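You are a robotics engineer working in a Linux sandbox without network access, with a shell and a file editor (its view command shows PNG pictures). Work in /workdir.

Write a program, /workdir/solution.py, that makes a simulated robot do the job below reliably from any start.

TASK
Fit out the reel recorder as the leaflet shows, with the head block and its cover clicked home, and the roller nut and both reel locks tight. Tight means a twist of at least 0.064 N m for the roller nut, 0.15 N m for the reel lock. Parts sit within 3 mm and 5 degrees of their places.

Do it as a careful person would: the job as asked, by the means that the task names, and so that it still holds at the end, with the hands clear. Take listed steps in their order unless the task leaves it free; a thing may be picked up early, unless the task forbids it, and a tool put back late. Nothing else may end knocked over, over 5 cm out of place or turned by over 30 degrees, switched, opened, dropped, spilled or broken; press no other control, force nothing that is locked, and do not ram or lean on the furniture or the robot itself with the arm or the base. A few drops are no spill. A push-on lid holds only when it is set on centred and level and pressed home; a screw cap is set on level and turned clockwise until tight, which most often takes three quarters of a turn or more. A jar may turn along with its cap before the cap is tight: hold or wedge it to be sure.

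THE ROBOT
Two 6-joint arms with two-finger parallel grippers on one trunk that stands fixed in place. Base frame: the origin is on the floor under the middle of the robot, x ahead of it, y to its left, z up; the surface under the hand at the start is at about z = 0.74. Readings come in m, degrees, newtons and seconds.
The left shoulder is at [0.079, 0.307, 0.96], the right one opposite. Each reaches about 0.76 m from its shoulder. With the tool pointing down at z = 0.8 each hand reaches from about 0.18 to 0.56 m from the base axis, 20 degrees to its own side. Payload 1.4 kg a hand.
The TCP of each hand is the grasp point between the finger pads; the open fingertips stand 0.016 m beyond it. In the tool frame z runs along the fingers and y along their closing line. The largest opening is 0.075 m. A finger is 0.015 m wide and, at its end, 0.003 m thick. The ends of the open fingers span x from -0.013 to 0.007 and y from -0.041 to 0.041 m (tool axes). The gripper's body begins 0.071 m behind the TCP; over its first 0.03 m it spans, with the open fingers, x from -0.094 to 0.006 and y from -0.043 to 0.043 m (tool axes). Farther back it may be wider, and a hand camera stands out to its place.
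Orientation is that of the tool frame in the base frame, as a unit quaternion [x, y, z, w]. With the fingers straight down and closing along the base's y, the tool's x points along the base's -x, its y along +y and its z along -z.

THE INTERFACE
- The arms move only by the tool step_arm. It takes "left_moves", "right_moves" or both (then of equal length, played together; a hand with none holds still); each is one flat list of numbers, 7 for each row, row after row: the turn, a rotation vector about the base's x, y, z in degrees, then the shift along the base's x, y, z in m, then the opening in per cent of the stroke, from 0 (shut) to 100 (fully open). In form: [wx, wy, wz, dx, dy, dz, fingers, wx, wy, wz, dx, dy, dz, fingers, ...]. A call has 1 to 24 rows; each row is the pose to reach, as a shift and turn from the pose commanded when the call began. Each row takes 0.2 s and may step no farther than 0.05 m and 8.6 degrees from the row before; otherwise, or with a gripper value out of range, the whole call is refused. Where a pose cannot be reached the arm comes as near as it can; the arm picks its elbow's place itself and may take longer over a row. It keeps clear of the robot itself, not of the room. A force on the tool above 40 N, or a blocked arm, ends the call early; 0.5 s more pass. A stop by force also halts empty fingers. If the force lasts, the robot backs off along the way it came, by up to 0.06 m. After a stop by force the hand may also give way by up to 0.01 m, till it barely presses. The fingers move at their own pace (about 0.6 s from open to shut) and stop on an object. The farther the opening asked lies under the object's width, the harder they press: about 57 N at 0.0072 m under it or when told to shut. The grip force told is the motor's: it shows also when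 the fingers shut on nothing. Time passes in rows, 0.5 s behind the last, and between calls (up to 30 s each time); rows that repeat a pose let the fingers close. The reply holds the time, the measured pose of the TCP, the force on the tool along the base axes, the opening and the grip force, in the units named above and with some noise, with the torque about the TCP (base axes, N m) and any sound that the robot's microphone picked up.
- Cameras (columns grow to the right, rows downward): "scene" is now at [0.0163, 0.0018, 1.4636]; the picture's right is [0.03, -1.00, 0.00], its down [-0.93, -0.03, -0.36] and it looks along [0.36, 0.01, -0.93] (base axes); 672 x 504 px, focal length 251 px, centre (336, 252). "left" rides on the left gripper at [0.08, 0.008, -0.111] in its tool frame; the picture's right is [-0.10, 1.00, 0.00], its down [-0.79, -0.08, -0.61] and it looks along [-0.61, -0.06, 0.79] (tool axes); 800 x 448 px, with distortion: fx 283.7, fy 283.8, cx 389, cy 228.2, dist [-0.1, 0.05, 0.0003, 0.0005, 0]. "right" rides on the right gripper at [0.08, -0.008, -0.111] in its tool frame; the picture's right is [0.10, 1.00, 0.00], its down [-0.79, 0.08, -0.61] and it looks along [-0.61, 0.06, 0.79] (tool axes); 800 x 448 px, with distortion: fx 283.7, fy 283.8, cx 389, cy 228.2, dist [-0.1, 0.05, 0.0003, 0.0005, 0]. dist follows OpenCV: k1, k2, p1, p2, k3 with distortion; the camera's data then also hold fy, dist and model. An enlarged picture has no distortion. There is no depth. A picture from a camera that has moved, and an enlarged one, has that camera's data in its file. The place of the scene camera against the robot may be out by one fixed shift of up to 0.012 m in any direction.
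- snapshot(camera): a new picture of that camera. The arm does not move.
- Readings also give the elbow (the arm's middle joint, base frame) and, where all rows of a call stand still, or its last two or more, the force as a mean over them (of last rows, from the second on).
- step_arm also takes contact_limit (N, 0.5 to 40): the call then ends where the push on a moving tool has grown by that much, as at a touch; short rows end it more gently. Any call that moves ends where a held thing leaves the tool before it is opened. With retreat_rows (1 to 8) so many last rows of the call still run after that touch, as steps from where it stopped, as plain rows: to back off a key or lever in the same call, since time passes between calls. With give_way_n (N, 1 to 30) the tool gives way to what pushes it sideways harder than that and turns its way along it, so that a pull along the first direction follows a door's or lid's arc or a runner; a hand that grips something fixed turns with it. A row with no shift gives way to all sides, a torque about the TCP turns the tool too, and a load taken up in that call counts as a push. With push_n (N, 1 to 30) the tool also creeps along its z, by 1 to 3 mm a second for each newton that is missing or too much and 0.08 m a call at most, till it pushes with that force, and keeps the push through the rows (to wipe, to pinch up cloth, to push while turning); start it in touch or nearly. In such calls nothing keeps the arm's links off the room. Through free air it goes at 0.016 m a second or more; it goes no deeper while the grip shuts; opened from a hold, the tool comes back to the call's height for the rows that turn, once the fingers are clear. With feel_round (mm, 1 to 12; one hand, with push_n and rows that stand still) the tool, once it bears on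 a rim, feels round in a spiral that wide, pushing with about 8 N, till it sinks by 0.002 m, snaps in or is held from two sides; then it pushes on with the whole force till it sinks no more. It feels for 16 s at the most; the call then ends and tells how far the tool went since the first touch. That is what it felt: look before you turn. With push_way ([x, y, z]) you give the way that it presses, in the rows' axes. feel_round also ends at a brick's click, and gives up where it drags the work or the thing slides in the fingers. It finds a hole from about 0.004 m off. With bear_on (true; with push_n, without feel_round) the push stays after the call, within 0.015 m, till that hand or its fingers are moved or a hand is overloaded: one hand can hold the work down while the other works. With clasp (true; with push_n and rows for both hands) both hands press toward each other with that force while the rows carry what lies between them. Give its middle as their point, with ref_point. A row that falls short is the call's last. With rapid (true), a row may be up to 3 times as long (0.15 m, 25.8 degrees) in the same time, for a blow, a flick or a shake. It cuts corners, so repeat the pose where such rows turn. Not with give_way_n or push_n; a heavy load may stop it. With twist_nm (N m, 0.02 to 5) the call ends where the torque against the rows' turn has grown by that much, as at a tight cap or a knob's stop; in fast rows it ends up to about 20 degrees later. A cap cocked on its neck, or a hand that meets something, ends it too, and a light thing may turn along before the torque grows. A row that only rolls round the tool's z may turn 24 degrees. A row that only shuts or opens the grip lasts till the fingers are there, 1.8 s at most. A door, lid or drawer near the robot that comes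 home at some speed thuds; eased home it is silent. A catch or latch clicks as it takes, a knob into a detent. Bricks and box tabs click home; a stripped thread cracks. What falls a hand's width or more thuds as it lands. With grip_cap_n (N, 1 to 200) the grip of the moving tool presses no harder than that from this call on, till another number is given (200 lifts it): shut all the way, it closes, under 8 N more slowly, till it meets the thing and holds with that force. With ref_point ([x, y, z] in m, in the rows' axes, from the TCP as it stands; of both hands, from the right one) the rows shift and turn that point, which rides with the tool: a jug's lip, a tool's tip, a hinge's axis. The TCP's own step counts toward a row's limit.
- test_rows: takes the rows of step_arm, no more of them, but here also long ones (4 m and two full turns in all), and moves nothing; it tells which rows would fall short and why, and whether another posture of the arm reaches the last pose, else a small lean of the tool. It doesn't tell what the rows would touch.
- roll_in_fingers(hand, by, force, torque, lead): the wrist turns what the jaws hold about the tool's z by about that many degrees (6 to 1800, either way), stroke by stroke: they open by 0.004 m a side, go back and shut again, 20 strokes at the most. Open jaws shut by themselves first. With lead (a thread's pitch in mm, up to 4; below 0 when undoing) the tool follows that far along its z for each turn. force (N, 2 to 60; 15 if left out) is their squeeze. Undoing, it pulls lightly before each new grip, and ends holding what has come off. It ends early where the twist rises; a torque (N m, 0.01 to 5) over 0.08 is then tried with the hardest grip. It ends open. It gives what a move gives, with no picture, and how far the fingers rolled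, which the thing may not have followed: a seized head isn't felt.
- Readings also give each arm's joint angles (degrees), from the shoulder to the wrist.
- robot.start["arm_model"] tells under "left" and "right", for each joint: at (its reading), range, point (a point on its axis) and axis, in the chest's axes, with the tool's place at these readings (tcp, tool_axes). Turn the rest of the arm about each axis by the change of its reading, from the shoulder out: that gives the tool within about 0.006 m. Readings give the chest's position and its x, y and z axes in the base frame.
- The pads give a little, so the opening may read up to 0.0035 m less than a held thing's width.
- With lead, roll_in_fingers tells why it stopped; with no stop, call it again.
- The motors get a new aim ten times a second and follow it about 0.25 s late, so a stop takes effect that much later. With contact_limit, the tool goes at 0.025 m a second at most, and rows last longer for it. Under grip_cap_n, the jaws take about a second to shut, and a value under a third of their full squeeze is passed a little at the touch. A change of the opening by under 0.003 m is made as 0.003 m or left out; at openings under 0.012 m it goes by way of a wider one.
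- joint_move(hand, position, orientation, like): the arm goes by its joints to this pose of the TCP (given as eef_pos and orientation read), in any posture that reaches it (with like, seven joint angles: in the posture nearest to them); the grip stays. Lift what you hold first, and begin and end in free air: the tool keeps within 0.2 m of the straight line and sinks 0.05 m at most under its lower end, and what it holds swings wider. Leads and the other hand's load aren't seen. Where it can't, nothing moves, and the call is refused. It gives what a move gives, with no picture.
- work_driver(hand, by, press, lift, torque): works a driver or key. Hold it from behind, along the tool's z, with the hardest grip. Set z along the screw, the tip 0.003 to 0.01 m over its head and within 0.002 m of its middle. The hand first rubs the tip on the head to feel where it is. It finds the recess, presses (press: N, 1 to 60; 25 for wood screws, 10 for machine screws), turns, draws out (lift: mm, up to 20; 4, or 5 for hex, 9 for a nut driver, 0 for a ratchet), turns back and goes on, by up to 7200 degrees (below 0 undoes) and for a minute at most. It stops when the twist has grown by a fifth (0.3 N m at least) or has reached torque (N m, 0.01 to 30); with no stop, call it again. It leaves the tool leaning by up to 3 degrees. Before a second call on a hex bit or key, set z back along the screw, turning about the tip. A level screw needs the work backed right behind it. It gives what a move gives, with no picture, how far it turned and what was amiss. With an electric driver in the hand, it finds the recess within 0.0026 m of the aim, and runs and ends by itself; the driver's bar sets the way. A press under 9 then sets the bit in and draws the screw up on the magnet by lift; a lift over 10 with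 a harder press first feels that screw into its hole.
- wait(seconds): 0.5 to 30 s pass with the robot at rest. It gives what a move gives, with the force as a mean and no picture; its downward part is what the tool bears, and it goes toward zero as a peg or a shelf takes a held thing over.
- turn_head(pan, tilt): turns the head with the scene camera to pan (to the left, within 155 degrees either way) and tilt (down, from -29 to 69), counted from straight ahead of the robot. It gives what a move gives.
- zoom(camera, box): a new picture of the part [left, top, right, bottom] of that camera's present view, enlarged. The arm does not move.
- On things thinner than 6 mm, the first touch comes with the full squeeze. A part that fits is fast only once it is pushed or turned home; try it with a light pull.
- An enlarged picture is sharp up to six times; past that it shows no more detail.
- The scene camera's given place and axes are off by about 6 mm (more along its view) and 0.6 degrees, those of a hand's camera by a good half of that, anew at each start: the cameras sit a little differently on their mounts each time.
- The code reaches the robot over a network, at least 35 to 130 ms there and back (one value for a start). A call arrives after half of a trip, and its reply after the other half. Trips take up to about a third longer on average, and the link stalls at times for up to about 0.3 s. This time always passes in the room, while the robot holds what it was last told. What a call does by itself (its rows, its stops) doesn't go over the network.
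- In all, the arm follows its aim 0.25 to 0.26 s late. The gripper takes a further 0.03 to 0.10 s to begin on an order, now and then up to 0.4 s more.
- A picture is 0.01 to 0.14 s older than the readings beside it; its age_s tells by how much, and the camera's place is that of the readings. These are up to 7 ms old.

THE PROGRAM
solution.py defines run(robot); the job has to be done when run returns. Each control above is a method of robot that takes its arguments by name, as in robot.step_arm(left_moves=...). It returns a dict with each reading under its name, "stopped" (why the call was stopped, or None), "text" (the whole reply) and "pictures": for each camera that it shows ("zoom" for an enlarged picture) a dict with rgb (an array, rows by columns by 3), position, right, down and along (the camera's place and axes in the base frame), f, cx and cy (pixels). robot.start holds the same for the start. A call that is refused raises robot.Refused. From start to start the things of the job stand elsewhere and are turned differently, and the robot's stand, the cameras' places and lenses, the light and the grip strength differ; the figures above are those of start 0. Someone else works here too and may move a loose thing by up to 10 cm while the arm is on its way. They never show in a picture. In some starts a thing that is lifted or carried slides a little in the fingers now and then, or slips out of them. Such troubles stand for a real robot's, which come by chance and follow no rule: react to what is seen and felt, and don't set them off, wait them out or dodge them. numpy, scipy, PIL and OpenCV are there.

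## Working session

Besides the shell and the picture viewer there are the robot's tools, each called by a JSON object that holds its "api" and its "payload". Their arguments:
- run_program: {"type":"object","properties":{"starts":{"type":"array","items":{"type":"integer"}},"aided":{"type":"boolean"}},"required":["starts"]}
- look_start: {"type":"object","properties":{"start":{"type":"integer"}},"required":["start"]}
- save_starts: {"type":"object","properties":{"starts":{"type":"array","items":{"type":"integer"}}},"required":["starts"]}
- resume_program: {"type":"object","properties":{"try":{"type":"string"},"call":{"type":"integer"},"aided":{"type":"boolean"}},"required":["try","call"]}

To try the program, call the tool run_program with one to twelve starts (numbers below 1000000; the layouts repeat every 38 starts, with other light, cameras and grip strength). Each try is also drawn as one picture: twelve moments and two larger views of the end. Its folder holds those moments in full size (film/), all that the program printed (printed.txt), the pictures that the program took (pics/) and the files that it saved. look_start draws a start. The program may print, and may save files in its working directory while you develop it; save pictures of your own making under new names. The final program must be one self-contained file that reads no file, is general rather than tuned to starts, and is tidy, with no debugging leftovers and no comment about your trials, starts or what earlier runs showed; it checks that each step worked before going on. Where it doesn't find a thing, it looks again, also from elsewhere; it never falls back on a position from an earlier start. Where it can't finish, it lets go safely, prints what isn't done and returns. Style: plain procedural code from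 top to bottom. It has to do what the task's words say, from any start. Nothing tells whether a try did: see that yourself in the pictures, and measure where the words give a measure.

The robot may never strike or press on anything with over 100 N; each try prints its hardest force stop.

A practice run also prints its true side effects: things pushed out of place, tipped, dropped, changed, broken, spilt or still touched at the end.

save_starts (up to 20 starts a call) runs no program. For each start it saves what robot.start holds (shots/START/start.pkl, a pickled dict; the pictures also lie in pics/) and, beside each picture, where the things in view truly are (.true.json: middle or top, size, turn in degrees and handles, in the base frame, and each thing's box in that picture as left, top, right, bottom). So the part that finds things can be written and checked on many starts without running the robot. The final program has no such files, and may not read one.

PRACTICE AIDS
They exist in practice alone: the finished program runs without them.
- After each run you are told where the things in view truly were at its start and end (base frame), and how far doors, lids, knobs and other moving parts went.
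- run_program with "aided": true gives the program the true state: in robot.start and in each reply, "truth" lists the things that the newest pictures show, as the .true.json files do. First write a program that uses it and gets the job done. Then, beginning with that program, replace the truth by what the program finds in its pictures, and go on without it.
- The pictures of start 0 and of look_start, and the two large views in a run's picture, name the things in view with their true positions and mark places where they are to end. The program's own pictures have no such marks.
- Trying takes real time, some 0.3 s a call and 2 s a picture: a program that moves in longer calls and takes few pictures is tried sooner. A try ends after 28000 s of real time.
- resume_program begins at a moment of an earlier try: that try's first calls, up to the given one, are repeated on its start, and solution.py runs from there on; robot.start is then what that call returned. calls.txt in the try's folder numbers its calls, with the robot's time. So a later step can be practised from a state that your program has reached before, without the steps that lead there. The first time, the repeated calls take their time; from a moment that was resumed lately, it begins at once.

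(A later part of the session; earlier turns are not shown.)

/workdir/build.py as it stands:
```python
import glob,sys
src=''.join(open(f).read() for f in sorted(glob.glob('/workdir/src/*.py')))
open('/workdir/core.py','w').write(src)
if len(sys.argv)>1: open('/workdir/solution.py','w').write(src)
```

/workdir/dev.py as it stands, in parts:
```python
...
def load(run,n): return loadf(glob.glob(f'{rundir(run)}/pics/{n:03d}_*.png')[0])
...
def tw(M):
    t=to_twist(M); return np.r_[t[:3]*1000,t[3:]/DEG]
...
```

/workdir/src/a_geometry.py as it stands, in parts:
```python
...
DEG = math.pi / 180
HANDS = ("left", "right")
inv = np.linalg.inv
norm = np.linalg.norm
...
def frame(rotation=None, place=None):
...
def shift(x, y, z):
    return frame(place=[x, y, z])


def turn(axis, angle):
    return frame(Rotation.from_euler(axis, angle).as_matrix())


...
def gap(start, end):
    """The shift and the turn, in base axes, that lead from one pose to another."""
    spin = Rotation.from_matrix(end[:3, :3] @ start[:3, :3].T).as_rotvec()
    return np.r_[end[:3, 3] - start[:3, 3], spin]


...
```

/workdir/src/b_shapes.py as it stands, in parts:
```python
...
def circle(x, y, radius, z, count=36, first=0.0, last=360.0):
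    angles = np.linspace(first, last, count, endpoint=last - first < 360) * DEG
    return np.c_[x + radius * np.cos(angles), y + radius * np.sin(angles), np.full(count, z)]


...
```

View /workdir/tmp/m1.png

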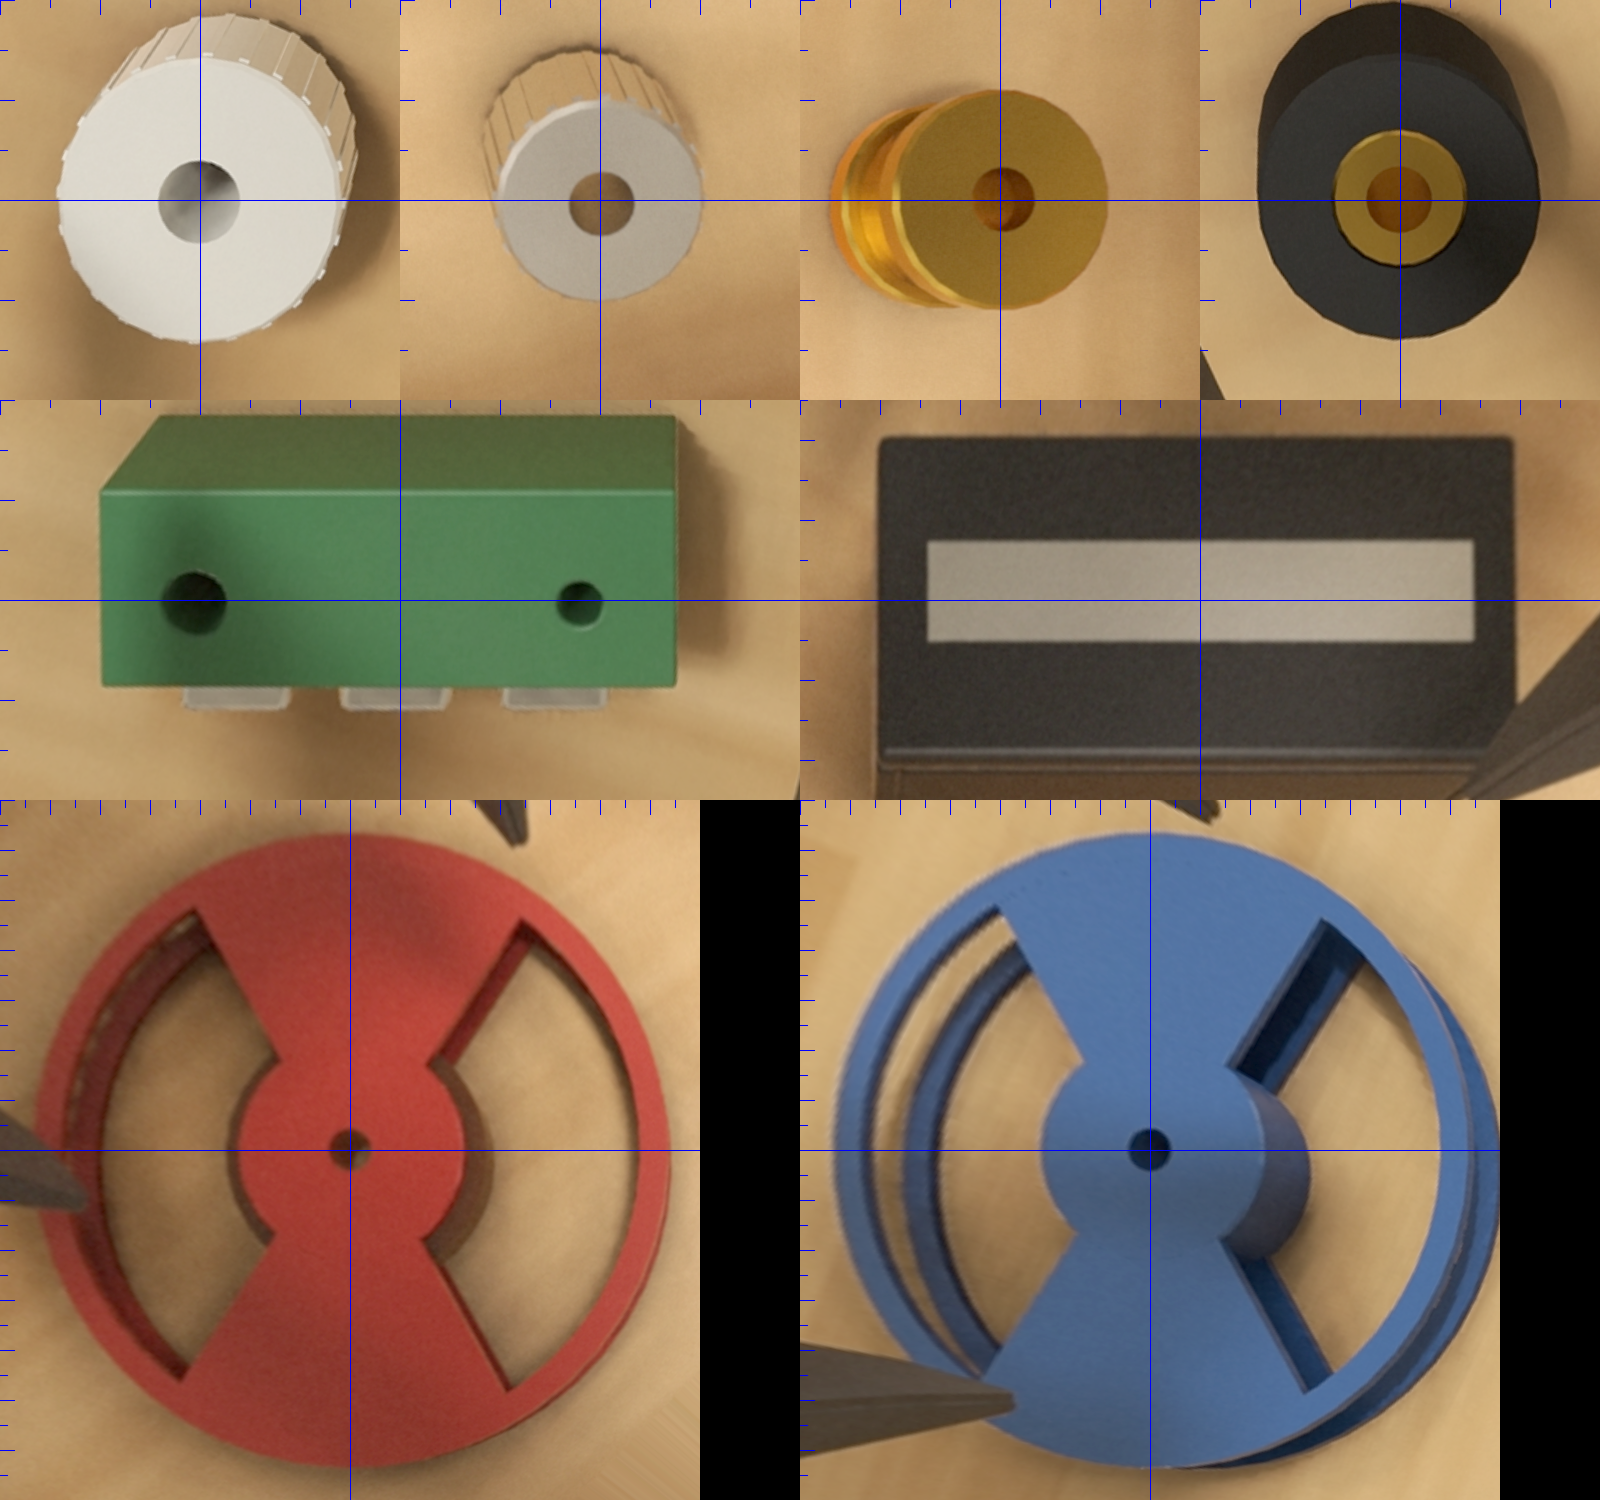

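```bash
cd /workdir && cat > src/d_arm.py <<'E'


# ---------------------------------------------------------------- the arms' geometry
# Six angles describe an arm: swing, shoulder, elbow, wrist pitch, wrist side tilt and roll.

def axis_turns(axis, angles):
    first, second = (axis + 1) % 3, (axis + 2) % 3
    poses = np.zeros(np.shape(angles) + (4, 4))
    poses[..., axis, axis] = poses[..., 3, 3] = 1
    poses[..., first, first] = poses[..., second, second] = np.cos(angles)
    poses[..., second, first], poses[..., first, second] = np.sin(angles), -np.sin(angles)
    return poses


def joint_frames(arm, angles):
    """The frames of the six joints and of the tool, for one set of angles or many."""
    out, upper, fore, wrist = arm.lengths
    links = (arm.base, (out, 0, 0), (0, 0, upper), (0, 0, fore), (0, 0, wrist), (0, 0, 0))
    pose, frames = np.eye(4), []
    for index, (link, axis) in enumerate(zip(links, JOINT_AXES)):
        pose = pose @ shift(*link) @ axis_turns(axis, np.asarray(angles)[..., index])
        frames.append(pose)
    return frames + [pose @ shift(*arm.tip)]


def forward(arm, angles):
    return joint_frames(arm, angles)[-1]


def inverse(arm, poses):
    """The angles for one tool pose or many; the elbow is straight where a pose is too far."""
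    out, upper, fore, wrist = arm.lengths
    centre = poses[..., :3, 3] - poses[..., :3, :3] @ arm.tip - arm.base
    swing = np.arctan2(centre[..., 1], centre[..., 0])
    local = axis_turns(2, -swing) @ poses
    pitch = np.arctan2(local[..., 0, 2], local[..., 2, 2]) % (2 * math.pi)
    far = np.hypot(centre[..., 0], centre[..., 1]) - out - wrist * np.sin(pitch)
    high = centre[..., 2] - wrist * np.cos(pitch)
    elbow = np.arccos(np.clip((far ** 2 + high ** 2 - upper ** 2 - fore ** 2) / (2 * upper * fore), -1, 1))
    shoulder = np.arctan2(far, high) - np.arctan2(fore * np.sin(elbow), upper + fore * np.cos(elbow))
    side = -np.arcsin(np.clip(local[..., 1, 2], -1, 1))
    roll = np.arctan2(local[..., 1, 0], local[..., 1, 1])
    return np.stack([swing, shoulder, elbow, pitch - shoulder - elbow, side, roll], -1)


def read_pose(reply, hand):
    return frame(Rotation.from_quat(reply[f"{hand}_orientation"]).as_matrix(), reply[f"{hand}_eef_pos"])


def make_arm(start, hand):
    model = start["arm_model"][hand]
    points, axes, ranges, readings = (np.delete(model[key], 2, 0) for key in ("point", "axis", "range", "at"))
    wrist = points[4] + axes[4] * ((points[5] - points[4]) @ axes[4])
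    arm = SimpleNamespace(
        hand=hand, base=np.array(start["chest position"]) + [*points[0, :2], points[1, 2]],
        lengths=[norm((points[1] - points[0])[:2]), norm(points[2] - points[1]), norm(points[3] - points[2]), norm(wrist - points[3])],
        tip=np.array(model["tool_axes"]) @ (model["tcp"] - wrist))
    arm.angles = inverse(arm, read_pose(start, hand))
    own_axes = [pose[:3, axis] for pose, axis in zip(joint_frames(arm, arm.angles), JOINT_AXES)]
    signs = np.sign((own_axes * axes).sum(1))
    arm.limits = np.sort(arm.angles + signs * (ranges.T - readings) * DEG, axis=0)
    arm.aim = arm.angles.copy()
    return arm
E
sed -i 's/^HANDS = .*/HANDS = ("left", "right")\nJOINT_AXES = (2, 1, 1, 1, 0, 2)/' src/a_geometry.py && python3 build.py && python3 - <<'E'
from dev import *
for i in (0,3,9):
    s=pickle.load(open(f'shots/{i}/start.pkl','rb'))
    for h in HANDS:
        a=make_arm(s,h); print(a.base,np.array(a.lengths)*1000,a.tip*1000,a.angles/DEG,(a.limits/DEG).round(0).tolist(),tw(inv(forward(a,a.angles))@read_pose(s,h)))
print({k:v for k,v in s['pictures']['left'].items() if k!='rgb'})
E
cat > solution.py <<'E'
import sys, os, time, pickle
sys.path.insert(0,'/workdir')
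from core import *
def run(robot):
    rs=np.random.RandomState(2); log=[]
    arms={h:make_arm(robot.start,h) for h in HANDS}
    def go(goals,hold=1,n=None):
        if n is None:
            n=1
            for h in HANDS:
                a=arms[h]
                while True:
                    P=forward(a,np.linspace(a.aim,goals[h],n+1)); g=np.array([gap(p,q) for p,q in zip(P,P[1:])])
                    if norm(g[:,:3],axis=1).max()<0.035 and norm(g[:,3:],axis=1).max()<7*DEG: break
                    n+=1
        kw={}
        for h in HANDS:
            a=arms[h]; P=forward(a,np.linspace(a.aim,goals[h],n+1)); rows=[]
            for p in list(P[1:])+[P[-1]]*hold:
                g=gap(P[0],p); rows+=[*(g[3:]/DEG),*g[:3],100]
            kw[h+'_moves']=[float(x) for x in rows]
        r=robot.step_arm(**kw); e={}
        for h in HANDS:
            a=arms[h]; a.aim=np.array(goals[h]); a.angles=inverse(a,read_pose(r,h)); e[h]=(a.aim.copy(),a.angles.copy(),r[h+'_ft_force'])
        log.append((r['clock'],n,hold,e,r['stopped']))
    band=np.array([0.35,1.3,1.0,0.65,0.6,0.55])*DEG
    for r_,z,pitch,roll in [(0.3,0.92,0,0),(0.45,0.9,0,50),(0.53,0.9,20,-30)]:
        goals={}
        for h,sg in zip(HANDS,(1,-1)):
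            a=arms[h]; az=sg*15*DEG
            goals[h]=inverse(a,shift(a.base[0]+r_*math.cos(az),a.base[1]+r_*math.sin(az),z)@turn('z',az+roll*DEG*sg)@turn('y',math.pi-pitch*DEG))
        go(goals,2)
        for k in range(45):
            g={}
            for h in HANDS:
                a=arms[h]
                if k%3==2: g[h]=a.aim.copy() if k%6==2 else a.aim+np.sign(a.aim-a.angles)*rs.uniform(0,0.3,6)*DEG
                else:
                    d=rs.uniform(-1,1,6)*DEG*rs.choice([0.4,1,2])+0.3*(goals[h]-a.angles); g[h]=a.angles+d+np.sign(d)*band
            go(g,0 if k%2 else 1)
    pickle.dump(log,open('log.pkl','wb'))
E
```

```text
[0.06 0.3  0.96] [ 20.02 264.02 252.31  74.03] [ 43.99   0.06 166.37] [21.82  6.41 82.73 92.04 -0.46 21.24] [[-173.0, -88.0, -12.0, -74.0, -88.0, -118.0], [148.0, 118.0, 161.0, 102.0, 88.0, 118.0]] [-0.  0.  0.  0.  0. -0.]
[ 0.06 -0.3   0.96] [ 20.04 263.99 252.21  74.02] [ 44.06   0.04 166.33] [10.56  5.63 83.09 91.06 -0.54 10.33] [[-148.0, -88.0, -12.0, -74.0, -88.0, -118.0], [173.0, 118.0, 161.0, 102.0, 88.0, 118.0]] [-0.  0.  0. -0. -0. -0.]
[0.06 0.3  0.96] [ 19.96 264.03 252.22  73.97] [ 43.97   0.03 166.3 ] [16.94  7.2  82.3  91.5  -0.66 16.59] [[-173.0, -88.0, -12.0, -74.0, -88.0, -118.0], [148.0, 118.0, 161.0, 102.0, 88.0, 118.0]] [ 0. -0.  0.  0.  0. -0.]
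[ 0.06 -0.3   0.96] [ 19.96 264.03 252.22  73.96] [ 43.96  -0.04 166.26] [10.83  5.97 82.76 91.05 -0.54 10.72] [[-148.0, -88.0, -12.0, -74.0, -88.0, -118.0], [173.0, 118.0, 161.0, 102.0, 88.0, 118.0]] [-0.  0. -0.  0.  0.  0.]
[0.06 0.3  0.96] [ 20.04 264.   252.19  73.99] [ 44.     0.03 166.36] [25.51  6.14 83.38 90.54 -0.66 25.17] [[-173.0, -88.0, -12.0, -74.0, -88.0, -118.0], [148.0, 118.0, 161.0, 102.0, 88.0, 118.0]] [ 0. -0.  0.  0.  0. -0.]
[ 0.06 -0.3   0.96] [ 19.98 264.04 252.22  74.06] [ 44.01   0.04 166.28] [13.68  9.8  78.22 91.62 -0.5  13.33] [[-148.0, -88.0, -12.0, -74.0, -88.0, -118.0], [173.0, 118.0, 161.0, 102.0, 88.0, 118.0]] [ 0.  0. -0.  0.  0.  0.]
{'position': array([0.21, 0.44, 1.1 ]), 'right': array([0.09, 1.  , 0.01]), 'down': array([ 0.79, -0.08,  0.61]), 'along': array([ 0.61, -0.05, -0.79]), 'f': 283.7, 'cx': 389.0, 'cy': 228.2, 'fy': 283.8, 'dist': array([-0.1 ,  0.05,  0.  ,  0.  ,  0.  ]), 'model': 'radial', 'age_s': 0.051}
```

{"api": "run_program", "payload": {"starts": [0,3,9]}}

```text
start 0: the program ran to its end; ended at 135 s after 138 calls; force stops 0; side effects: none; picture: runs/007_start0/film.png
truly, at the start (base frame, m): reel recorder middle [0.416, 0.049, 0.79], turned -8.0 degrees; guide roller middle [0.553, 0.243, 0.748], turned -3.0 degrees; guide roller middle [0.387, -0.423, 0.748], turned -52.0 degrees; rubber pinch roller middle [0.453, 0.251, 0.746], turned 64.0 degrees; red tape reel middle [0.393, -0.19, 0.746], turned -130.0 degrees; empty blue reel middle [0.629, 0.41, 0.746], turned -160.0 degrees; head block middle [0.484, 0.422, 0.749], turned 107.0 degrees; head cover middle [0.451, -0.344, 0.756], turned -54.0 degrees; roller nut middle [0.473, -0.45, 0.747], turned 74.0 degrees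; reel lock middle [0.315, 0.295, 0.749], turned 107.0 degrees; reel lock middle [0.534, -0.177, 0.749], turned -104.0 degrees
truly, at the end (base frame, m): reel recorder middle [0.416, 0.049, 0.79], turned -8.0 degrees; guide roller middle [0.553, 0.243, 0.748], turned -3.0 degrees; guide roller middle [0.387, -0.423, 0.748], turned -52.0 degrees; rubber pinch roller middle [0.453, 0.251, 0.746], turned 64.0 degrees; red tape reel middle [0.393, -0.19, 0.746], turned -130.0 degrees; empty blue reel middle [0.629, 0.41, 0.746], turned -160.0 degrees; head block middle [0.484, 0.422, 0.749], turned 107.0 degrees; head cover middle [0.451, -0.344, 0.756], turned -54.0 degrees; roller nut middle [0.473, -0.45, 0.747], turned 74.0 degrees; reel lock middle [0.315, 0.295, 0.749], turned 107.0 degrees; reel lock middle [0.534, -0.177, 0.749], turned -104.0 degrees

start 3: the program ran to its end; ended at 142 s after 138 calls; force stops 0; side effects: none; picture: runs/007_start3/film.png
truly, at the start (base frame, m): reel recorder middle [0.383, -0.022, 0.79], turned -176.0 degrees; guide roller middle [0.633, 0.395, 0.748], turned 122.0 degrees; guide roller middle [0.412, -0.391, 0.748], turned -28.0 degrees; rubber pinch roller middle [0.473, 0.449, 0.746], turned 102.0 degrees; red tape reel middle [0.329, -0.258, 0.746], turned -98.0 degrees; empty blue reel middle [0.28, 0.259, 0.746], turned 11.0 degrees; head block middle [0.433, 0.372, 0.749], turned 158.0 degrees; head cover middle [0.468, -0.536, 0.756], turned 60.0 degrees; roller nut middle [0.593, -0.452, 0.747], turned 34.0 degrees; reel lock middle [0.336, 0.151, 0.749], turned 93.0 degrees; reel lock middle [0.659, -0.305, 0.749], turned 80.0 degrees
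truly, at the end (base frame, m): reel recorder middle [0.383, -0.022, 0.79], turned -176.0 degrees; guide roller middle [0.633, 0.395, 0.748], turned 122.0 degrees; guide roller middle [0.412, -0.391, 0.748], turned -28.0 degrees; rubber pinch roller middle [0.473, 0.449, 0.746], turned 102.0 degrees; red tape reel middle [0.329, -0.258, 0.746], turned -98.0 degrees; empty blue reel middle [0.28, 0.259, 0.746], turned 11.0 degrees; head block middle [0.433, 0.372, 0.749], turned 158.0 degrees; head cover middle [0.468, -0.536, 0.756], turned 60.0 degrees; roller nut middle [0.593, -0.452, 0.747], turned 34.0 degrees; reel lock middle [0.336, 0.151, 0.749], turned 93.0 degrees; reel lock middle [0.659, -0.305, 0.749], turned 80.0 degrees; recorder leaflet middle [0.69, -0.05, 0.873], turned -97.0 degrees

start 9: the program ran to its end; ended at 145 s after 138 calls; force stops 0; side effects: none; picture: runs/007_start9/film.png
truly, at the start (base frame, m): reel recorder middle [0.401, 0.053, 0.79], turned -85.0 degrees; guide roller middle [0.28, 0.368, 0.748], turned -151.0 degrees; guide roller middle [0.628, -0.288, 0.748], turned -172.0 degrees; rubber pinch roller middle [0.442, 0.519, 0.746], turned -115.0 degrees; red tape reel middle [0.358, -0.353, 0.746], turned 74.0 degrees; empty blue reel middle [0.449, 0.31, 0.746], turned -88.0 degrees; head block middle [0.587, 0.371, 0.749], turned 142.0 degrees; head cover middle [0.416, -0.206, 0.756], turned 39.0 degrees; roller nut middle [0.219, -0.053, 0.747], turned 101.0 degrees; reel lock middle [0.602, 0.481, 0.749], turned 165.0 degrees; reel lock middle [0.502, -0.26, 0.749], turned -103.0 degrees
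truly, at the end (base frame, m): reel recorder middle [0.401, 0.053, 0.79], turned -85.0 degrees; guide roller middle [0.28, 0.368, 0.748], turned -151.0 degrees; guide roller middle [0.628, -0.288, 0.748], turned -172.0 degrees; rubber pinch roller middle [0.442, 0.519, 0.746], turned -115.0 degrees; red tape reel middle [0.358, -0.353, 0.746], turned 74.0 degrees; empty blue reel middle [0.449, 0.31, 0.746], turned -88.0 degrees; head block middle [0.587, 0.371, 0.749], turned 142.0 degrees; head cover middle [0.416, -0.206, 0.756], turned 39.0 degrees; roller nut middle [0.219, -0.053, 0.747], turned 101.0 degrees; reel lock middle [0.602, 0.481, 0.749], turned 165.0 degrees; reel lock middle [0.502, -0.26, 0.749], turned -103.0 degrees; recorder leaflet middle [0.709, 0.105, 0.873], turned -95.0 degrees
```

```bash
cd /workdir && python3 -c "import matplotlib; print(matplotlib.__version__)"; cat > tmp/fr.py <<'E'
import sys; sys.path.insert(0,'/workdir')
from dev import *
W=np.full((6*250,6*260,3),255,'u1')
for c,(st,h) in enumerate([(s,h) for s in (0,3,9) for h in HANDS]):
    L=pickle.load(open(f'runs/007_start{st}/log.pkl','rb'))
    A=np.array([l[3][h][0] for l in L])/DEG; Q=np.array([l[3][h][1] for l in L])/DEG
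    for j in range(6):
        for k in range(1,len(L)):
            if k%46==0: continue
            x=A[k,j]-Q[k-1,j]; y=A[k,j]-Q[k,j]
            col=[(255,0,0),(0,160,0),(0,0,255)][k//46]
            cv2.circle(W,(int(c*260+130+x*40),int(j*250+125-y*60)),2,col,-1)
        cv2.line(W,(c*260,j*250+125),(c*260+255,j*250+125),(200,200,200)); cv2.line(W,(c*260+130,j*250),(c*260+130,j*250+245),(200,200,200))
        for t in (-1,1): cv2.line(W,(c*260,j*250+125+60*t),(c*260+255,j*250+125+60*t),(230,230,230))
    out=[]
    for p in range(3):
        o=[]
        for j in range(6):
            k=np.arange(p*46+1,p*46+46); d=Q[k,j]-Q[k-1,j]; l=(A-Q)[k,j]
            o.append('%5.2f(%.2f)/%5.2f(%.2f)'%(l[d>.25].mean(),l[d>.25].std(),l[d<-.25].mean(),l[d<-.25].std()))
        print(st,h[0],p,' '.join(o))
cv2.imwrite('tmp/m.png',W[:,:,::-1])
E
python3 tmp/fr.py
```

```text
0 l 0  0.41(0.15)/-0.29(0.16)  1.06(0.13)/-1.19(0.18)  0.54(0.21)/-0.97(0.24)  0.68(0.23)/-0.54(0.18)  0.67(0.20)/-0.64(0.07)  0.85(0.25)/-0.56(0.19)
0 l 1  0.23(0.10)/-0.31(0.13)  1.29(0.23)/-0.65(1.13) -0.67(1.14)/-0.91(0.69)  0.72(0.17)/-0.18(0.66)  0.73(0.10)/-0.55(0.13)  0.73(0.16)/-0.67(0.14)
0 l 2  0.26(0.20)/-0.25(0.12)  0.79(1.54)/-1.16(0.93) -0.54(0.95)/-0.68(1.03)  0.64(0.58)/ 0.11(0.99)  0.76(0.20)/-0.63(0.15)  0.69(0.19)/-0.64(0.32)
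0 r 0  0.39(0.12)/-0.26(0.17)  0.99(0.21)/-1.13(0.34)  0.64(0.27)/-1.12(0.24)  0.68(0.17)/-0.61(0.18)  0.73(0.24)/-0.59(0.19)  0.61(0.18)/-0.49(0.20)
0 r 1  0.26(0.13)/-0.31(0.14)  1.38(0.29)/-1.53(0.27)  0.37(0.64)/-0.61(0.80)  0.44(0.37)/-0.48(0.37)  0.72(0.18)/-0.68(0.18)  0.66(0.13)/-0.69(0.09)
0 r 2  0.21(0.12)/-0.27(0.09)  0.75(1.13)/-1.31(1.00)  0.26(0.91)/-0.34(0.74)  0.25(0.69)/-0.47(0.64)  0.62(0.20)/-0.69(0.15)  0.72(0.24)/-0.69(0.15)
3 l 0  0.35(0.13)/-0.45(0.19)  0.98(0.27)/-1.18(0.26)  0.60(0.29)/-0.99(0.39)  0.60(0.28)/-0.46(0.21)  0.63(0.14)/-0.61(0.17)  0.52(0.25)/-0.57(0.18)
3 l 1  0.29(0.11)/-0.33(0.13)  1.37(0.32)/-1.64(0.42)  0.14(0.65)/-0.86(0.50)  0.48(0.29)/-0.43(0.36)  0.72(0.14)/-0.48(0.15)  0.43(0.14)/-0.59(0.19)
3 l 2  0.22(0.10)/-0.55(0.12)  1.57(0.39)/-1.13(1.02) -0.98(1.17)/-0.90(0.47)  0.61(0.61)/-0.04(0.79)  0.69(0.14)/-0.69(0.18)  0.45(0.12)/-0.68(0.18)
3 r 0  0.25(0.13)/-0.30(0.11)  1.01(0.16)/-1.23(0.26)  0.69(0.23)/-0.87(0.19)  0.48(0.20)/-0.64(0.16)  0.58(0.13)/-0.62(0.19)  0.54(0.13)/-0.51(0.21)
3 r 1  0.23(0.16)/-0.35(0.10)  1.27(0.28)/-1.32(0.30)  0.16(0.80)/-1.23(0.40)  0.51(0.36)/-0.30(0.29)  0.63(0.18)/-0.71(0.21)  0.54(0.10)/-0.55(0.18)
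3 r 2  0.14(0.11)/-0.31(0.14)  1.19(1.14)/-0.64(0.98) -0.90(0.96)/-1.07(0.74)  0.93(0.40)/-0.34(0.68)  0.62(0.19)/-0.65(0.17)  0.59(0.22)/-0.52(0.14)
9 l 0  0.37(0.10)/-0.43(0.13)  1.00(0.12)/-1.18(0.19)  0.57(0.17)/-1.10(0.17)  0.61(0.17)/-0.47(0.20)  0.79(0.10)/-0.60(0.13)  0.62(0.17)/-0.33(0.12)
9 l 1  0.28(0.08)/-0.32(0.14)  1.09(1.10)/-1.41(0.20)  0.26(0.65)/-0.68(0.53)  0.45(0.23)/-0.56(0.33)  0.79(0.14)/-0.54(0.15)  0.58(0.09)/-0.43(0.14)
9 l 2  0.23(0.08)/-0.33(0.09)  0.79(1.12)/-1.13(0.96)  0.24(0.99)/-0.32(0.78)  0.50(0.61)/-0.15(0.84)  0.76(0.18)/-0.65(0.19)  0.58(0.17)/-0.50(0.18)
9 r 0  0.30(0.10)/-0.29(0.13)  1.00(0.15)/-1.20(0.18)  0.65(0.23)/-0.92(0.17)  0.59(0.15)/-0.72(0.18)  0.74(0.24)/-0.56(0.16)  0.68(0.24)/-0.64(0.14)
9 r 1  0.22(0.08)/-0.27(0.10)  1.41(0.28)/-1.47(0.21)  0.09(0.42)/-0.79(0.42)  0.59(0.62)/-0.55(0.27)  0.71(0.19)/-0.65(0.20)  0.69(0.15)/-0.72(0.13)
9 r 2  0.13(0.10)/-0.34(0.12)  0.38(1.14)/-1.26(0.40) -0.23(0.67)/-0.33(0.63)  0.61(0.48)/-0.42(0.48)  0.56(0.13)/-0.65(0.12)  0.60(0.17)/-0.67(0.14)Traceback (most recent call last):
  File "<string>", line 1, in <module>
    import matplotlib; print(matplotlib.__version__)
    ^^^^^^^^^^^^^^^^^
ModuleNotFoundError: No module named 'matplotlib'
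```

View /workdir/tmp/m.png

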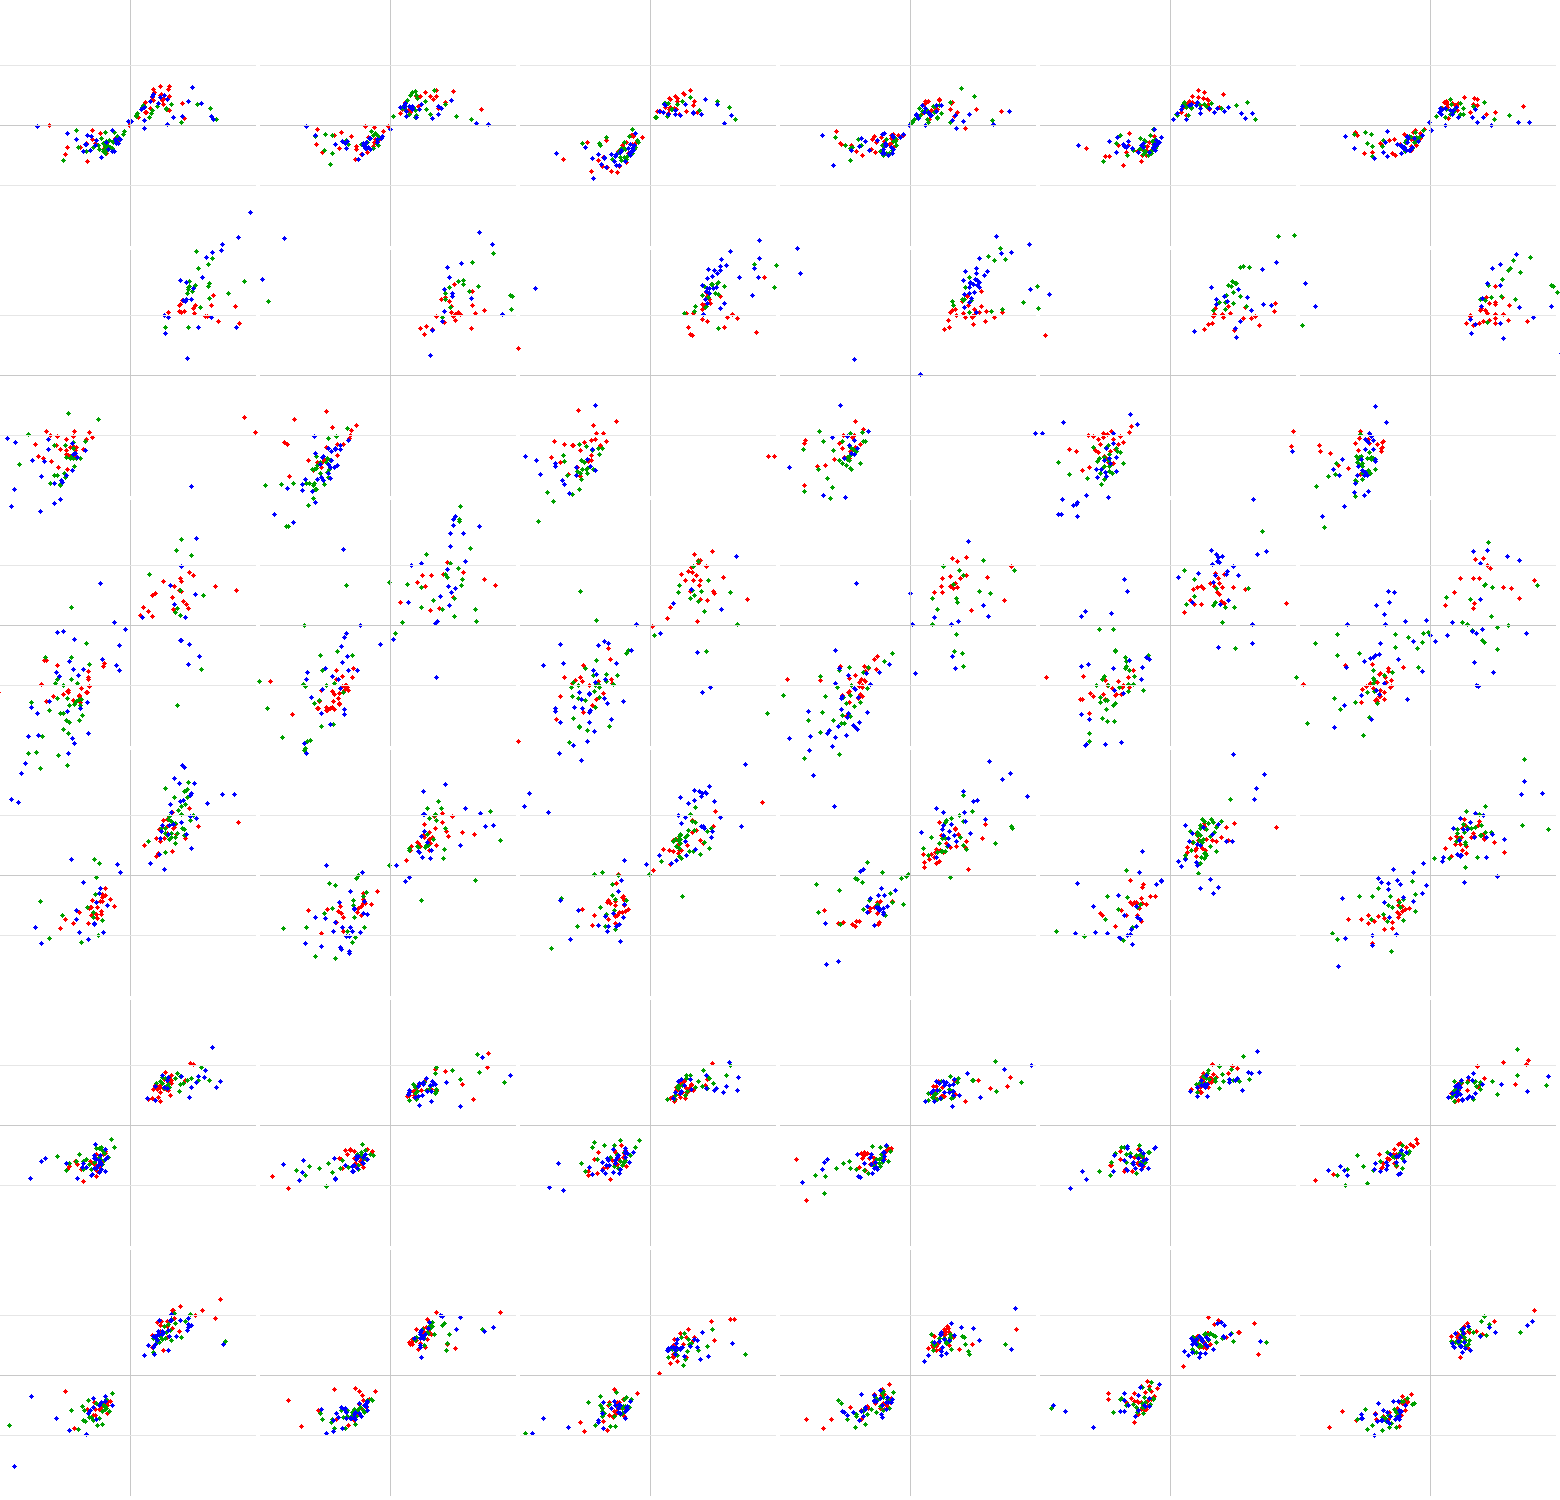

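```bash
cd /workdir && cat > tmp/fr2.py <<'E'
import sys; sys.path.insert(0,'/workdir')
from dev import *
L=pickle.load(open(f'runs/007_start3/log.pkl','rb')); h='left'
A=np.array([l[3][h][0] for l in L])/DEG; Q=np.array([l[3][h][1] for l in L])/DEG
f=lambda v:' '.join('%5.2f'%x for x in v)
for k in list(range(1,31))+list(range(47,75)):
    print(k,L[k][1],L[k][2],'%.1f'%(L[k][0]-L[k-1][0]),'| dA',f(A[k]-A[k-1]),'| dQ',f(Q[k]-Q[k-1]),'| lag',f(A[k]-Q[k]),'| q3 %.0f'%Q[k,2],L[k][3][h][2])
E
python3 tmp/fr2.py
```

```text
1 1 1 1.0 | dA -0.16 -2.97  0.77 -0.57 -1.05 -0.61 | dQ -0.21 -0.76  0.58 -0.42 -0.16 -0.54 | lag -0.41 -1.18  0.66 -0.45 -0.48 -0.47 | q3 85 [6.0, 2.3, 2.1]
2 1 0 0.9 | dA -0.27  3.25  0.59  1.13  1.52 -0.38 | dQ -0.34  1.06  0.18  0.20  0.39 -0.24 | lag -0.34  1.01  1.07  0.48  0.66 -0.61 | q3 85 [-0.8, 1.2, 2.6]
3 1 1 1.0 | dA  0.00  0.00  0.00  0.00  0.00  0.00 | dQ -0.05  0.33  0.19  0.07  0.04 -0.05 | lag -0.28  0.68  0.88  0.41  0.62 -0.55 | q3 85 [0.0, 0.7, 3.1]
4 1 0 0.8 | dA -0.81 -2.42 -2.33 -1.17 -1.77  1.51 | dQ -0.84 -0.05 -0.10 -0.13 -0.43  0.20 | lag -0.25 -1.69 -1.35 -0.62 -0.73  0.76 | q3 85 [-1.1, 0.2, -2.9]
5 1 1 1.0 | dA  1.27  3.12  2.54 -0.16  1.55 -0.20 | dQ  0.44  0.13  1.15 -0.79  0.28  0.09 | lag  0.58  1.30  0.05  0.01  0.54  0.47 | q3 86 [1.1, -2.0, 2.6]
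6 1 0 0.8 | dA  0.26  0.12  0.01  0.07  0.02  0.30 | dQ  0.31  0.04  0.08  0.00  0.10  0.08 | lag  0.53  1.38 -0.02  0.08  0.46  0.68 | q3 87 [-0.5, -0.9, 3.1]
7 1 1 1.1 | dA -0.01 -3.17 -3.28  2.74 -1.24 -0.10 | dQ  0.09 -1.20 -1.36  1.60 -0.22  0.09 | lag  0.43 -0.59 -1.94  1.21 -0.56  0.49 | q3 85 [-0.5, -1.7, -2.7]
8 1 0 0.8 | dA -1.88 -0.82  4.38 -2.66  1.29  1.12 | dQ -0.68 -0.57  2.01 -0.60  0.24  1.03 | lag -0.77 -0.84  0.43 -0.84  0.50  0.58 | q3 87 [5.4, 1.8, 0.3]
9 1 1 1.0 | dA  0.00  0.00  0.00  0.00  0.00  0.00 | dQ -0.08 -0.07  0.31 -0.69  0.06  0.28 | lag -0.69 -0.77  0.11 -0.14  0.44  0.30 | q3 88 [6.3, 2.4, 1.2]
10 1 0 0.8 | dA  1.61  3.62 -1.28 -0.90  0.95 -1.07 | dQ  0.69  1.22 -0.03 -0.63  0.73 -0.12 | lag  0.23  1.63 -1.14 -0.42  0.66 -0.65 | q3 87 [-3.7, -2.0, 0.0]
11 1 1 1.1 | dA -1.30 -0.32 -1.19  2.01  0.35 -0.16 | dQ -0.36  0.38 -0.76  0.78  0.41 -0.35 | lag -0.71  0.93 -1.57  0.81  0.60 -0.46 | q3 87 [-5.5, -0.1, -1.5]
12 1 0 0.8 | dA -0.25  0.16 -0.10  0.12  0.08 -0.28 | dQ -0.19  0.06 -0.21  0.28  0.10 -0.07 | lag -0.77  1.03 -1.46  0.65  0.58 -0.66 | q3 87 [-6.8, -1.0, -2.1]
13 1 1 1.0 | dA  1.38  1.17  2.55  0.07 -1.97 -1.07 | dQ  0.34  1.25  0.36  0.36 -0.82 -0.94 | lag  0.27  0.95  0.74  0.36 -0.57 -0.80 | q3 87 [0.7, -0.6, 2.5]
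14 1 0 0.9 | dA  0.48 -2.31 -2.68  0.29 -0.29  1.64 | dQ  0.57 -0.28 -0.97  0.07 -0.21  0.33 | lag  0.18 -1.08 -0.97  0.59 -0.65  0.51 | q3 86 [0.2, -1.1, -2.5]
15 1 1 1.1 | dA  0.00  0.00  0.00  0.00  0.00  0.00 | dQ -0.04  0.02 -0.06  0.02 -0.12  0.31 | lag  0.23 -1.10 -0.91  0.57 -0.53  0.20 | q3 86 [0.1, -0.6, -2.5]
16 1 0 0.8 | dA -1.42 -0.64 -1.32 -1.44 -1.00 -1.36 | dQ -0.50 -0.48 -1.04 -0.18 -0.69 -0.39 | lag -0.70 -1.26 -1.19 -0.69 -0.84 -0.77 | q3 85 [-0.3, 0.7, -2.7]
17 1 1 1.0 | dA  1.17  2.56 -0.13 -0.30  1.62  1.45 | dQ  0.22  0.12 -0.08 -0.50  0.06  0.45 | lag  0.26  1.18 -1.25 -0.48  0.71  0.23 | q3 85 [-7.5, -2.5, -1.6]
18 1 0 0.8 | dA  0.26  0.12 -0.25 -0.13  0.21  0.00 | dQ  0.22  0.21 -0.50 -0.01  0.39  0.22 | lag  0.30  1.09 -1.01 -0.60  0.54  0.02 | q3 84 [-6.9, -2.8, -2.0]
19 1 1 1.0 | dA -0.75  0.43  2.27  1.68  0.30 -0.80 | dQ -0.27  0.33  0.84  0.36  0.14 -0.27 | lag -0.18  1.19  0.43  0.72  0.70 -0.51 | q3 85 [-0.1, -0.2, 2.7]
20 1 0 0.9 | dA  1.29  0.74  1.41  0.55 -2.00 -0.50 | dQ  0.72  0.97  1.05  0.69 -0.49 -0.34 | lag  0.39  0.97  0.79  0.58 -0.81 -0.67 | q3 86 [-0.6, -0.8, 1.7]
21 1 1 1.0 | dA  0.00  0.00  0.00  0.00  0.00  0.00 | dQ  0.09  0.18 -0.04  0.19 -0.15 -0.27 | lag  0.29  0.79  0.84  0.38 -0.65 -0.40 | q3 86 [0.7, -0.7, 2.0]
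22 1 0 0.8 | dA  0.40 -2.83  0.33 -1.78  2.22  1.93 | dQ  0.26 -0.38  0.35 -0.71  0.54  0.63 | lag  0.43 -1.66  0.82 -0.68  1.02  0.89 | q3 86 [6.5, 0.8, 0.6]
23 1 1 1.0 | dA -1.73 -0.74 -2.97 -1.01 -2.55 -2.52 | dQ -0.70 -1.29 -1.28 -1.12 -0.75 -0.69 | lag -0.60 -1.11 -0.87 -0.57 -0.78 -0.94 | q3 85 [2.0, 0.7, -2.9]
24 1 0 0.8 | dA -0.23 -0.14 -0.05 -0.08 -0.22 -0.12 | dQ -0.02 -0.07  0.05 -0.22 -0.08 -0.14 | lag -0.80 -1.18 -0.98 -0.43 -0.91 -0.92 | q3 85 [0.1, 1.5, -4.0]
25 1 1 1.1 | dA  1.99  3.85 -0.70 -0.44 -0.02  0.08 | dQ  0.97  1.95 -0.73 -0.36 -0.35 -0.32 | lag  0.22  0.71 -0.95 -0.51 -0.59 -0.52 | q3 84 [-6.4, -2.3, -2.5]
26 1 0 0.8 | dA -0.62 -2.96  1.98  1.67  1.59  1.15 | dQ -0.22 -0.79  0.07  0.43  0.39  0.03 | lag -0.19 -1.46  0.96  0.74  0.61  0.60 | q3 85 [6.6, 2.1, -0.3]
27 1 1 1.0 | dA  0.00  0.00  0.00  0.00  0.00  0.00 | dQ  0.03 -0.37  0.07  0.32  0.23  0.25 | lag -0.21 -1.09  0.89  0.41  0.38  0.34 | q3 85 [6.8, 2.2, 0.7]
28 2 0 1.2 | dA -1.36 -1.38 -1.93 -1.27 -1.27  0.76 | dQ -1.28 -1.10 -0.64 -0.05 -0.46  0.48 | lag -0.29 -1.37 -0.40 -0.81 -0.43  0.62 | q3 84 [-0.2, 1.0, -3.5]
29 1 1 1.1 | dA -0.17  2.87  1.67  1.75  1.34 -1.51 | dQ -0.29  0.23  0.53  0.45  0.30 -0.65 | lag -0.17  1.26  0.74  0.50  0.61 -0.24 | q3 85 [-0.7, 0.8, 2.0]
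30 1 0 1.0 | dA -0.27  0.09  0.14  0.29  0.26 -0.07 | dQ -0.12  0.19  0.14  0.37  0.14 -0.01 | lag -0.33  1.16  0.74  0.41  0.72 -0.30 | q3 85 [-0.2, 0.9, 2.4]
47 1 1 1.0 | dA  0.83  0.89 -1.25  0.63  0.88  0.17 | dQ  0.56  0.39 -0.57  0.27  0.14 -0.21 | lag  0.34  1.47 -1.22  0.62  0.78 -0.38 | q3 34 [-13.3, -5.1, -3.4]
48 1 0 1.1 | dA  0.02 -0.09 -0.13  0.16 -1.52 -0.29 | dQ  0.01  0.26 -0.76  0.49 -0.47 -0.15 | lag  0.35  1.12 -0.58  0.28 -0.26 -0.52 | q3 33 [-11.1, -3.7, -3.3]
49 1 1 1.1 | dA  0.00  0.00  0.00  0.00  0.00  0.00 | dQ  0.02  0.06 -0.12  0.05  0.00  0.02 | lag  0.34  1.06 -0.47  0.23 -0.26 -0.54 | q3 33 [-11.0, -5.3, -2.6]
50 1 0 1.0 | dA -1.11  0.51  1.68  0.53 -0.47  1.22 | dQ -0.31  0.07  0.82  0.08 -0.13  0.26 | lag -0.46  1.50  0.40  0.67 -0.60  0.42 | q3 34 [-1.5, -0.3, 1.3]
51 1 1 1.0 | dA -0.49 -3.27  1.02  0.08 -0.72  0.55 | dQ -0.37 -0.61  1.86  0.10 -0.75  0.38 | lag -0.57 -1.15 -0.45  0.65 -0.57  0.59 | q3 36 [12.1, 4.4, 0.8]
52 1 0 0.8 | dA -0.03 -0.14 -0.09  0.09 -0.07  0.29 | dQ -0.04 -0.06 -0.11  0.44 -0.18  0.62 | lag -0.57 -1.23 -0.43  0.30 -0.46  0.26 | q3 36 [0.5, 0.2, -2.2]
53 1 1 1.0 | dA  1.38 -0.41 -1.37 -1.39 -0.43 -1.46 | dQ  0.43 -0.19 -0.79 -0.42 -0.55 -0.64 | lag  0.39 -1.45 -1.01 -0.66 -0.34 -0.56 | q3 35 [-0.1, -1.0, -3.0]
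54 1 0 0.9 | dA -1.09  0.04  2.21 -1.16  1.69 -0.99 | dQ -0.26  0.16  0.14 -0.97  0.43 -1.08 | lag -0.43 -1.57  1.06 -0.86  0.92 -0.47 | q3 35 [11.3, 4.5, 1.9]
55 1 1 1.1 | dA  0.00  0.00  0.00  0.00  0.00  0.00 | dQ  0.04 -0.17  0.49 -0.45  0.09 -0.06 | lag -0.47 -1.40  0.58 -0.40  0.83 -0.41 | q3 36 [12.2, 5.5, 1.9]
56 1 0 0.8 | dA -0.23  4.02 -2.55  1.78  0.61  1.28 | dQ -0.32  0.77 -0.92  0.83  0.63  0.18 | lag -0.38  1.85 -1.05  0.54  0.81  0.69 | q3 35 [-13.2, -3.0, -2.6]
57 2 1 1.2 | dA  2.52 -0.13 -0.30 -1.40 -1.80  1.70 | dQ  2.04  0.95 -1.41  0.06 -0.44  2.05 | lag  0.09  0.78  0.07 -0.91 -0.55  0.35 | q3 33 [-10.7, -4.0, -1.6]
58 1 0 0.8 | dA  0.06  0.09  0.04 -0.19 -0.10  0.13 | dQ  0.02 -0.15  0.28 -0.25 -0.02  0.18 | lag  0.13  1.02 -0.17 -0.86 -0.62  0.29 | q3 34 [-12.3, -4.9, -2.4]
59 2 1 1.4 | dA  0.40  2.10  1.20 -1.35 -1.10  0.55 | dQ  0.27  1.67  0.57 -1.81 -1.08  0.68 | lag  0.26  1.45  0.45 -0.40 -0.64  0.16 | q3 34 [-0.7, -1.1, 1.6]
60 1 0 0.9 | dA -1.93  0.18 -2.06  1.84  1.84 -1.05 | dQ -1.36  0.28 -0.35  0.72  0.48 -0.19 | lag -0.31  1.35 -1.25  0.72  0.72 -0.69 | q3 34 [-13.7, -4.7, -2.2]
61 1 1 1.0 | dA  0.00  0.00  0.00  0.00  0.00  0.00 | dQ -0.06 -0.12 -0.04  0.14  0.11 -0.15 | lag -0.26  1.48 -1.21  0.58  0.61 -0.54 | q3 34 [-14.1, -3.9, -1.8]
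62 1 0 0.8 | dA -0.39 -3.88 -0.04 -1.47  1.40 -0.21 | dQ -0.11 -0.30 -0.21 -0.29  1.00 -0.10 | lag -0.53 -2.11 -1.05 -0.60  1.00 -0.65 | q3 34 [5.6, 2.8, -1.6]
63 1 1 1.1 | dA  1.77  3.82 -0.87  1.66  0.32 -2.47 | dQ  1.00  0.16 -0.95  0.18  0.69 -2.15 | lag  0.24  1.55 -0.97  0.89  0.64 -0.98 | q3 33 [-10.2, -4.6, -1.4]
64 1 0 0.8 | dA  0.14  0.16 -0.13  0.11  0.08 -0.27 | dQ  0.03  0.36 -0.16  0.60  0.06 -0.73 | lag  0.36  1.35 -0.94  0.39  0.65 -0.51 | q3 32 [-12.6, -5.6, -2.5]
65 1 1 1.0 | dA -0.86 -3.05  2.22  0.28 -1.54  1.55 | dQ -0.31 -0.29  0.73  0.19 -0.21  0.51 | lag -0.19 -1.42  0.55  0.48 -0.69  0.53 | q3 33 [10.9, 4.4, 1.5]
66 2 0 1.2 | dA -0.45 -0.17 -2.12  0.26 -0.76 -1.71 | dQ -0.24 -0.39  0.19  0.10 -1.08 -0.57 | lag -0.40 -1.20 -1.76  0.64 -0.37 -0.61 | q3 33 [0.7, 1.8, -2.9]
67 1 1 1.0 | dA  0.00  0.00  0.00  0.00  0.00  0.00 | dQ  0.00  0.02 -0.06  0.04  0.00 -0.09 | lag -0.40 -1.22 -1.70  0.60 -0.37 -0.52 | q3 33 [-1.6, 0.5, -3.1]
68 2 0 1.2 | dA  0.96 -0.47  2.80  0.16  2.28  1.97 | dQ  0.29 -0.11  0.62  0.17  1.08  0.97 | lag  0.26 -1.57  0.49  0.59  0.82  0.48 | q3 34 [11.8, 3.5, 1.4]
69 1 1 1.2 | dA -1.50 -1.21 -2.22  0.22 -1.96  0.16 | dQ -0.90 -0.35 -2.28  1.18 -0.80  0.28 | lag -0.35 -2.44  0.55 -0.37 -0.33  0.36 | q3 32 [0.3, -0.2, -4.2]
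70 1 0 0.8 | dA -0.21 -0.13  0.17 -0.23 -0.27  0.21 | dQ -0.02 -0.61  0.19 -0.16 -0.02  0.14 | lag -0.53 -1.96  0.53 -0.43 -0.59  0.42 | q3 32 [7.8, 3.2, -0.5]
71 1 1 1.3 | dA  1.22 -0.19  1.65 -0.95  2.09  0.26 | dQ  0.35 -0.71  2.17 -1.39  0.72  0.25 | lag  0.34 -1.44  0.01  0.01  0.77  0.43 | q3 34 [12.9, 3.9, 2.4]
72 1 0 0.9 | dA -1.10  2.85 -1.09 -0.79 -0.17 -1.60 | dQ -0.32  0.28 -0.25 -0.77  0.18 -0.48 | lag -0.44  1.14 -0.82 -0.01  0.43 -0.69 | q3 34 [-5.3, -0.7, 0.3]
73 1 1 1.0 | dA  0.00  0.00  0.00  0.00  0.00  0.00 | dQ  0.01  0.00  0.02 -0.02 -0.00 -0.15 | lag -0.44  1.14 -0.85  0.01  0.43 -0.54 | q3 34 [-7.7, -2.9, -1.7]
74 1 0 0.8 | dA -0.16 -2.71  1.93  0.95  0.58 -0.14 | dQ -0.20 -0.01  0.10  0.22  0.19 -0.04 | lag -0.40 -1.57  0.98  0.74  0.82 -0.64 | q3 34 [9.7, 4.3, 1.6]
```

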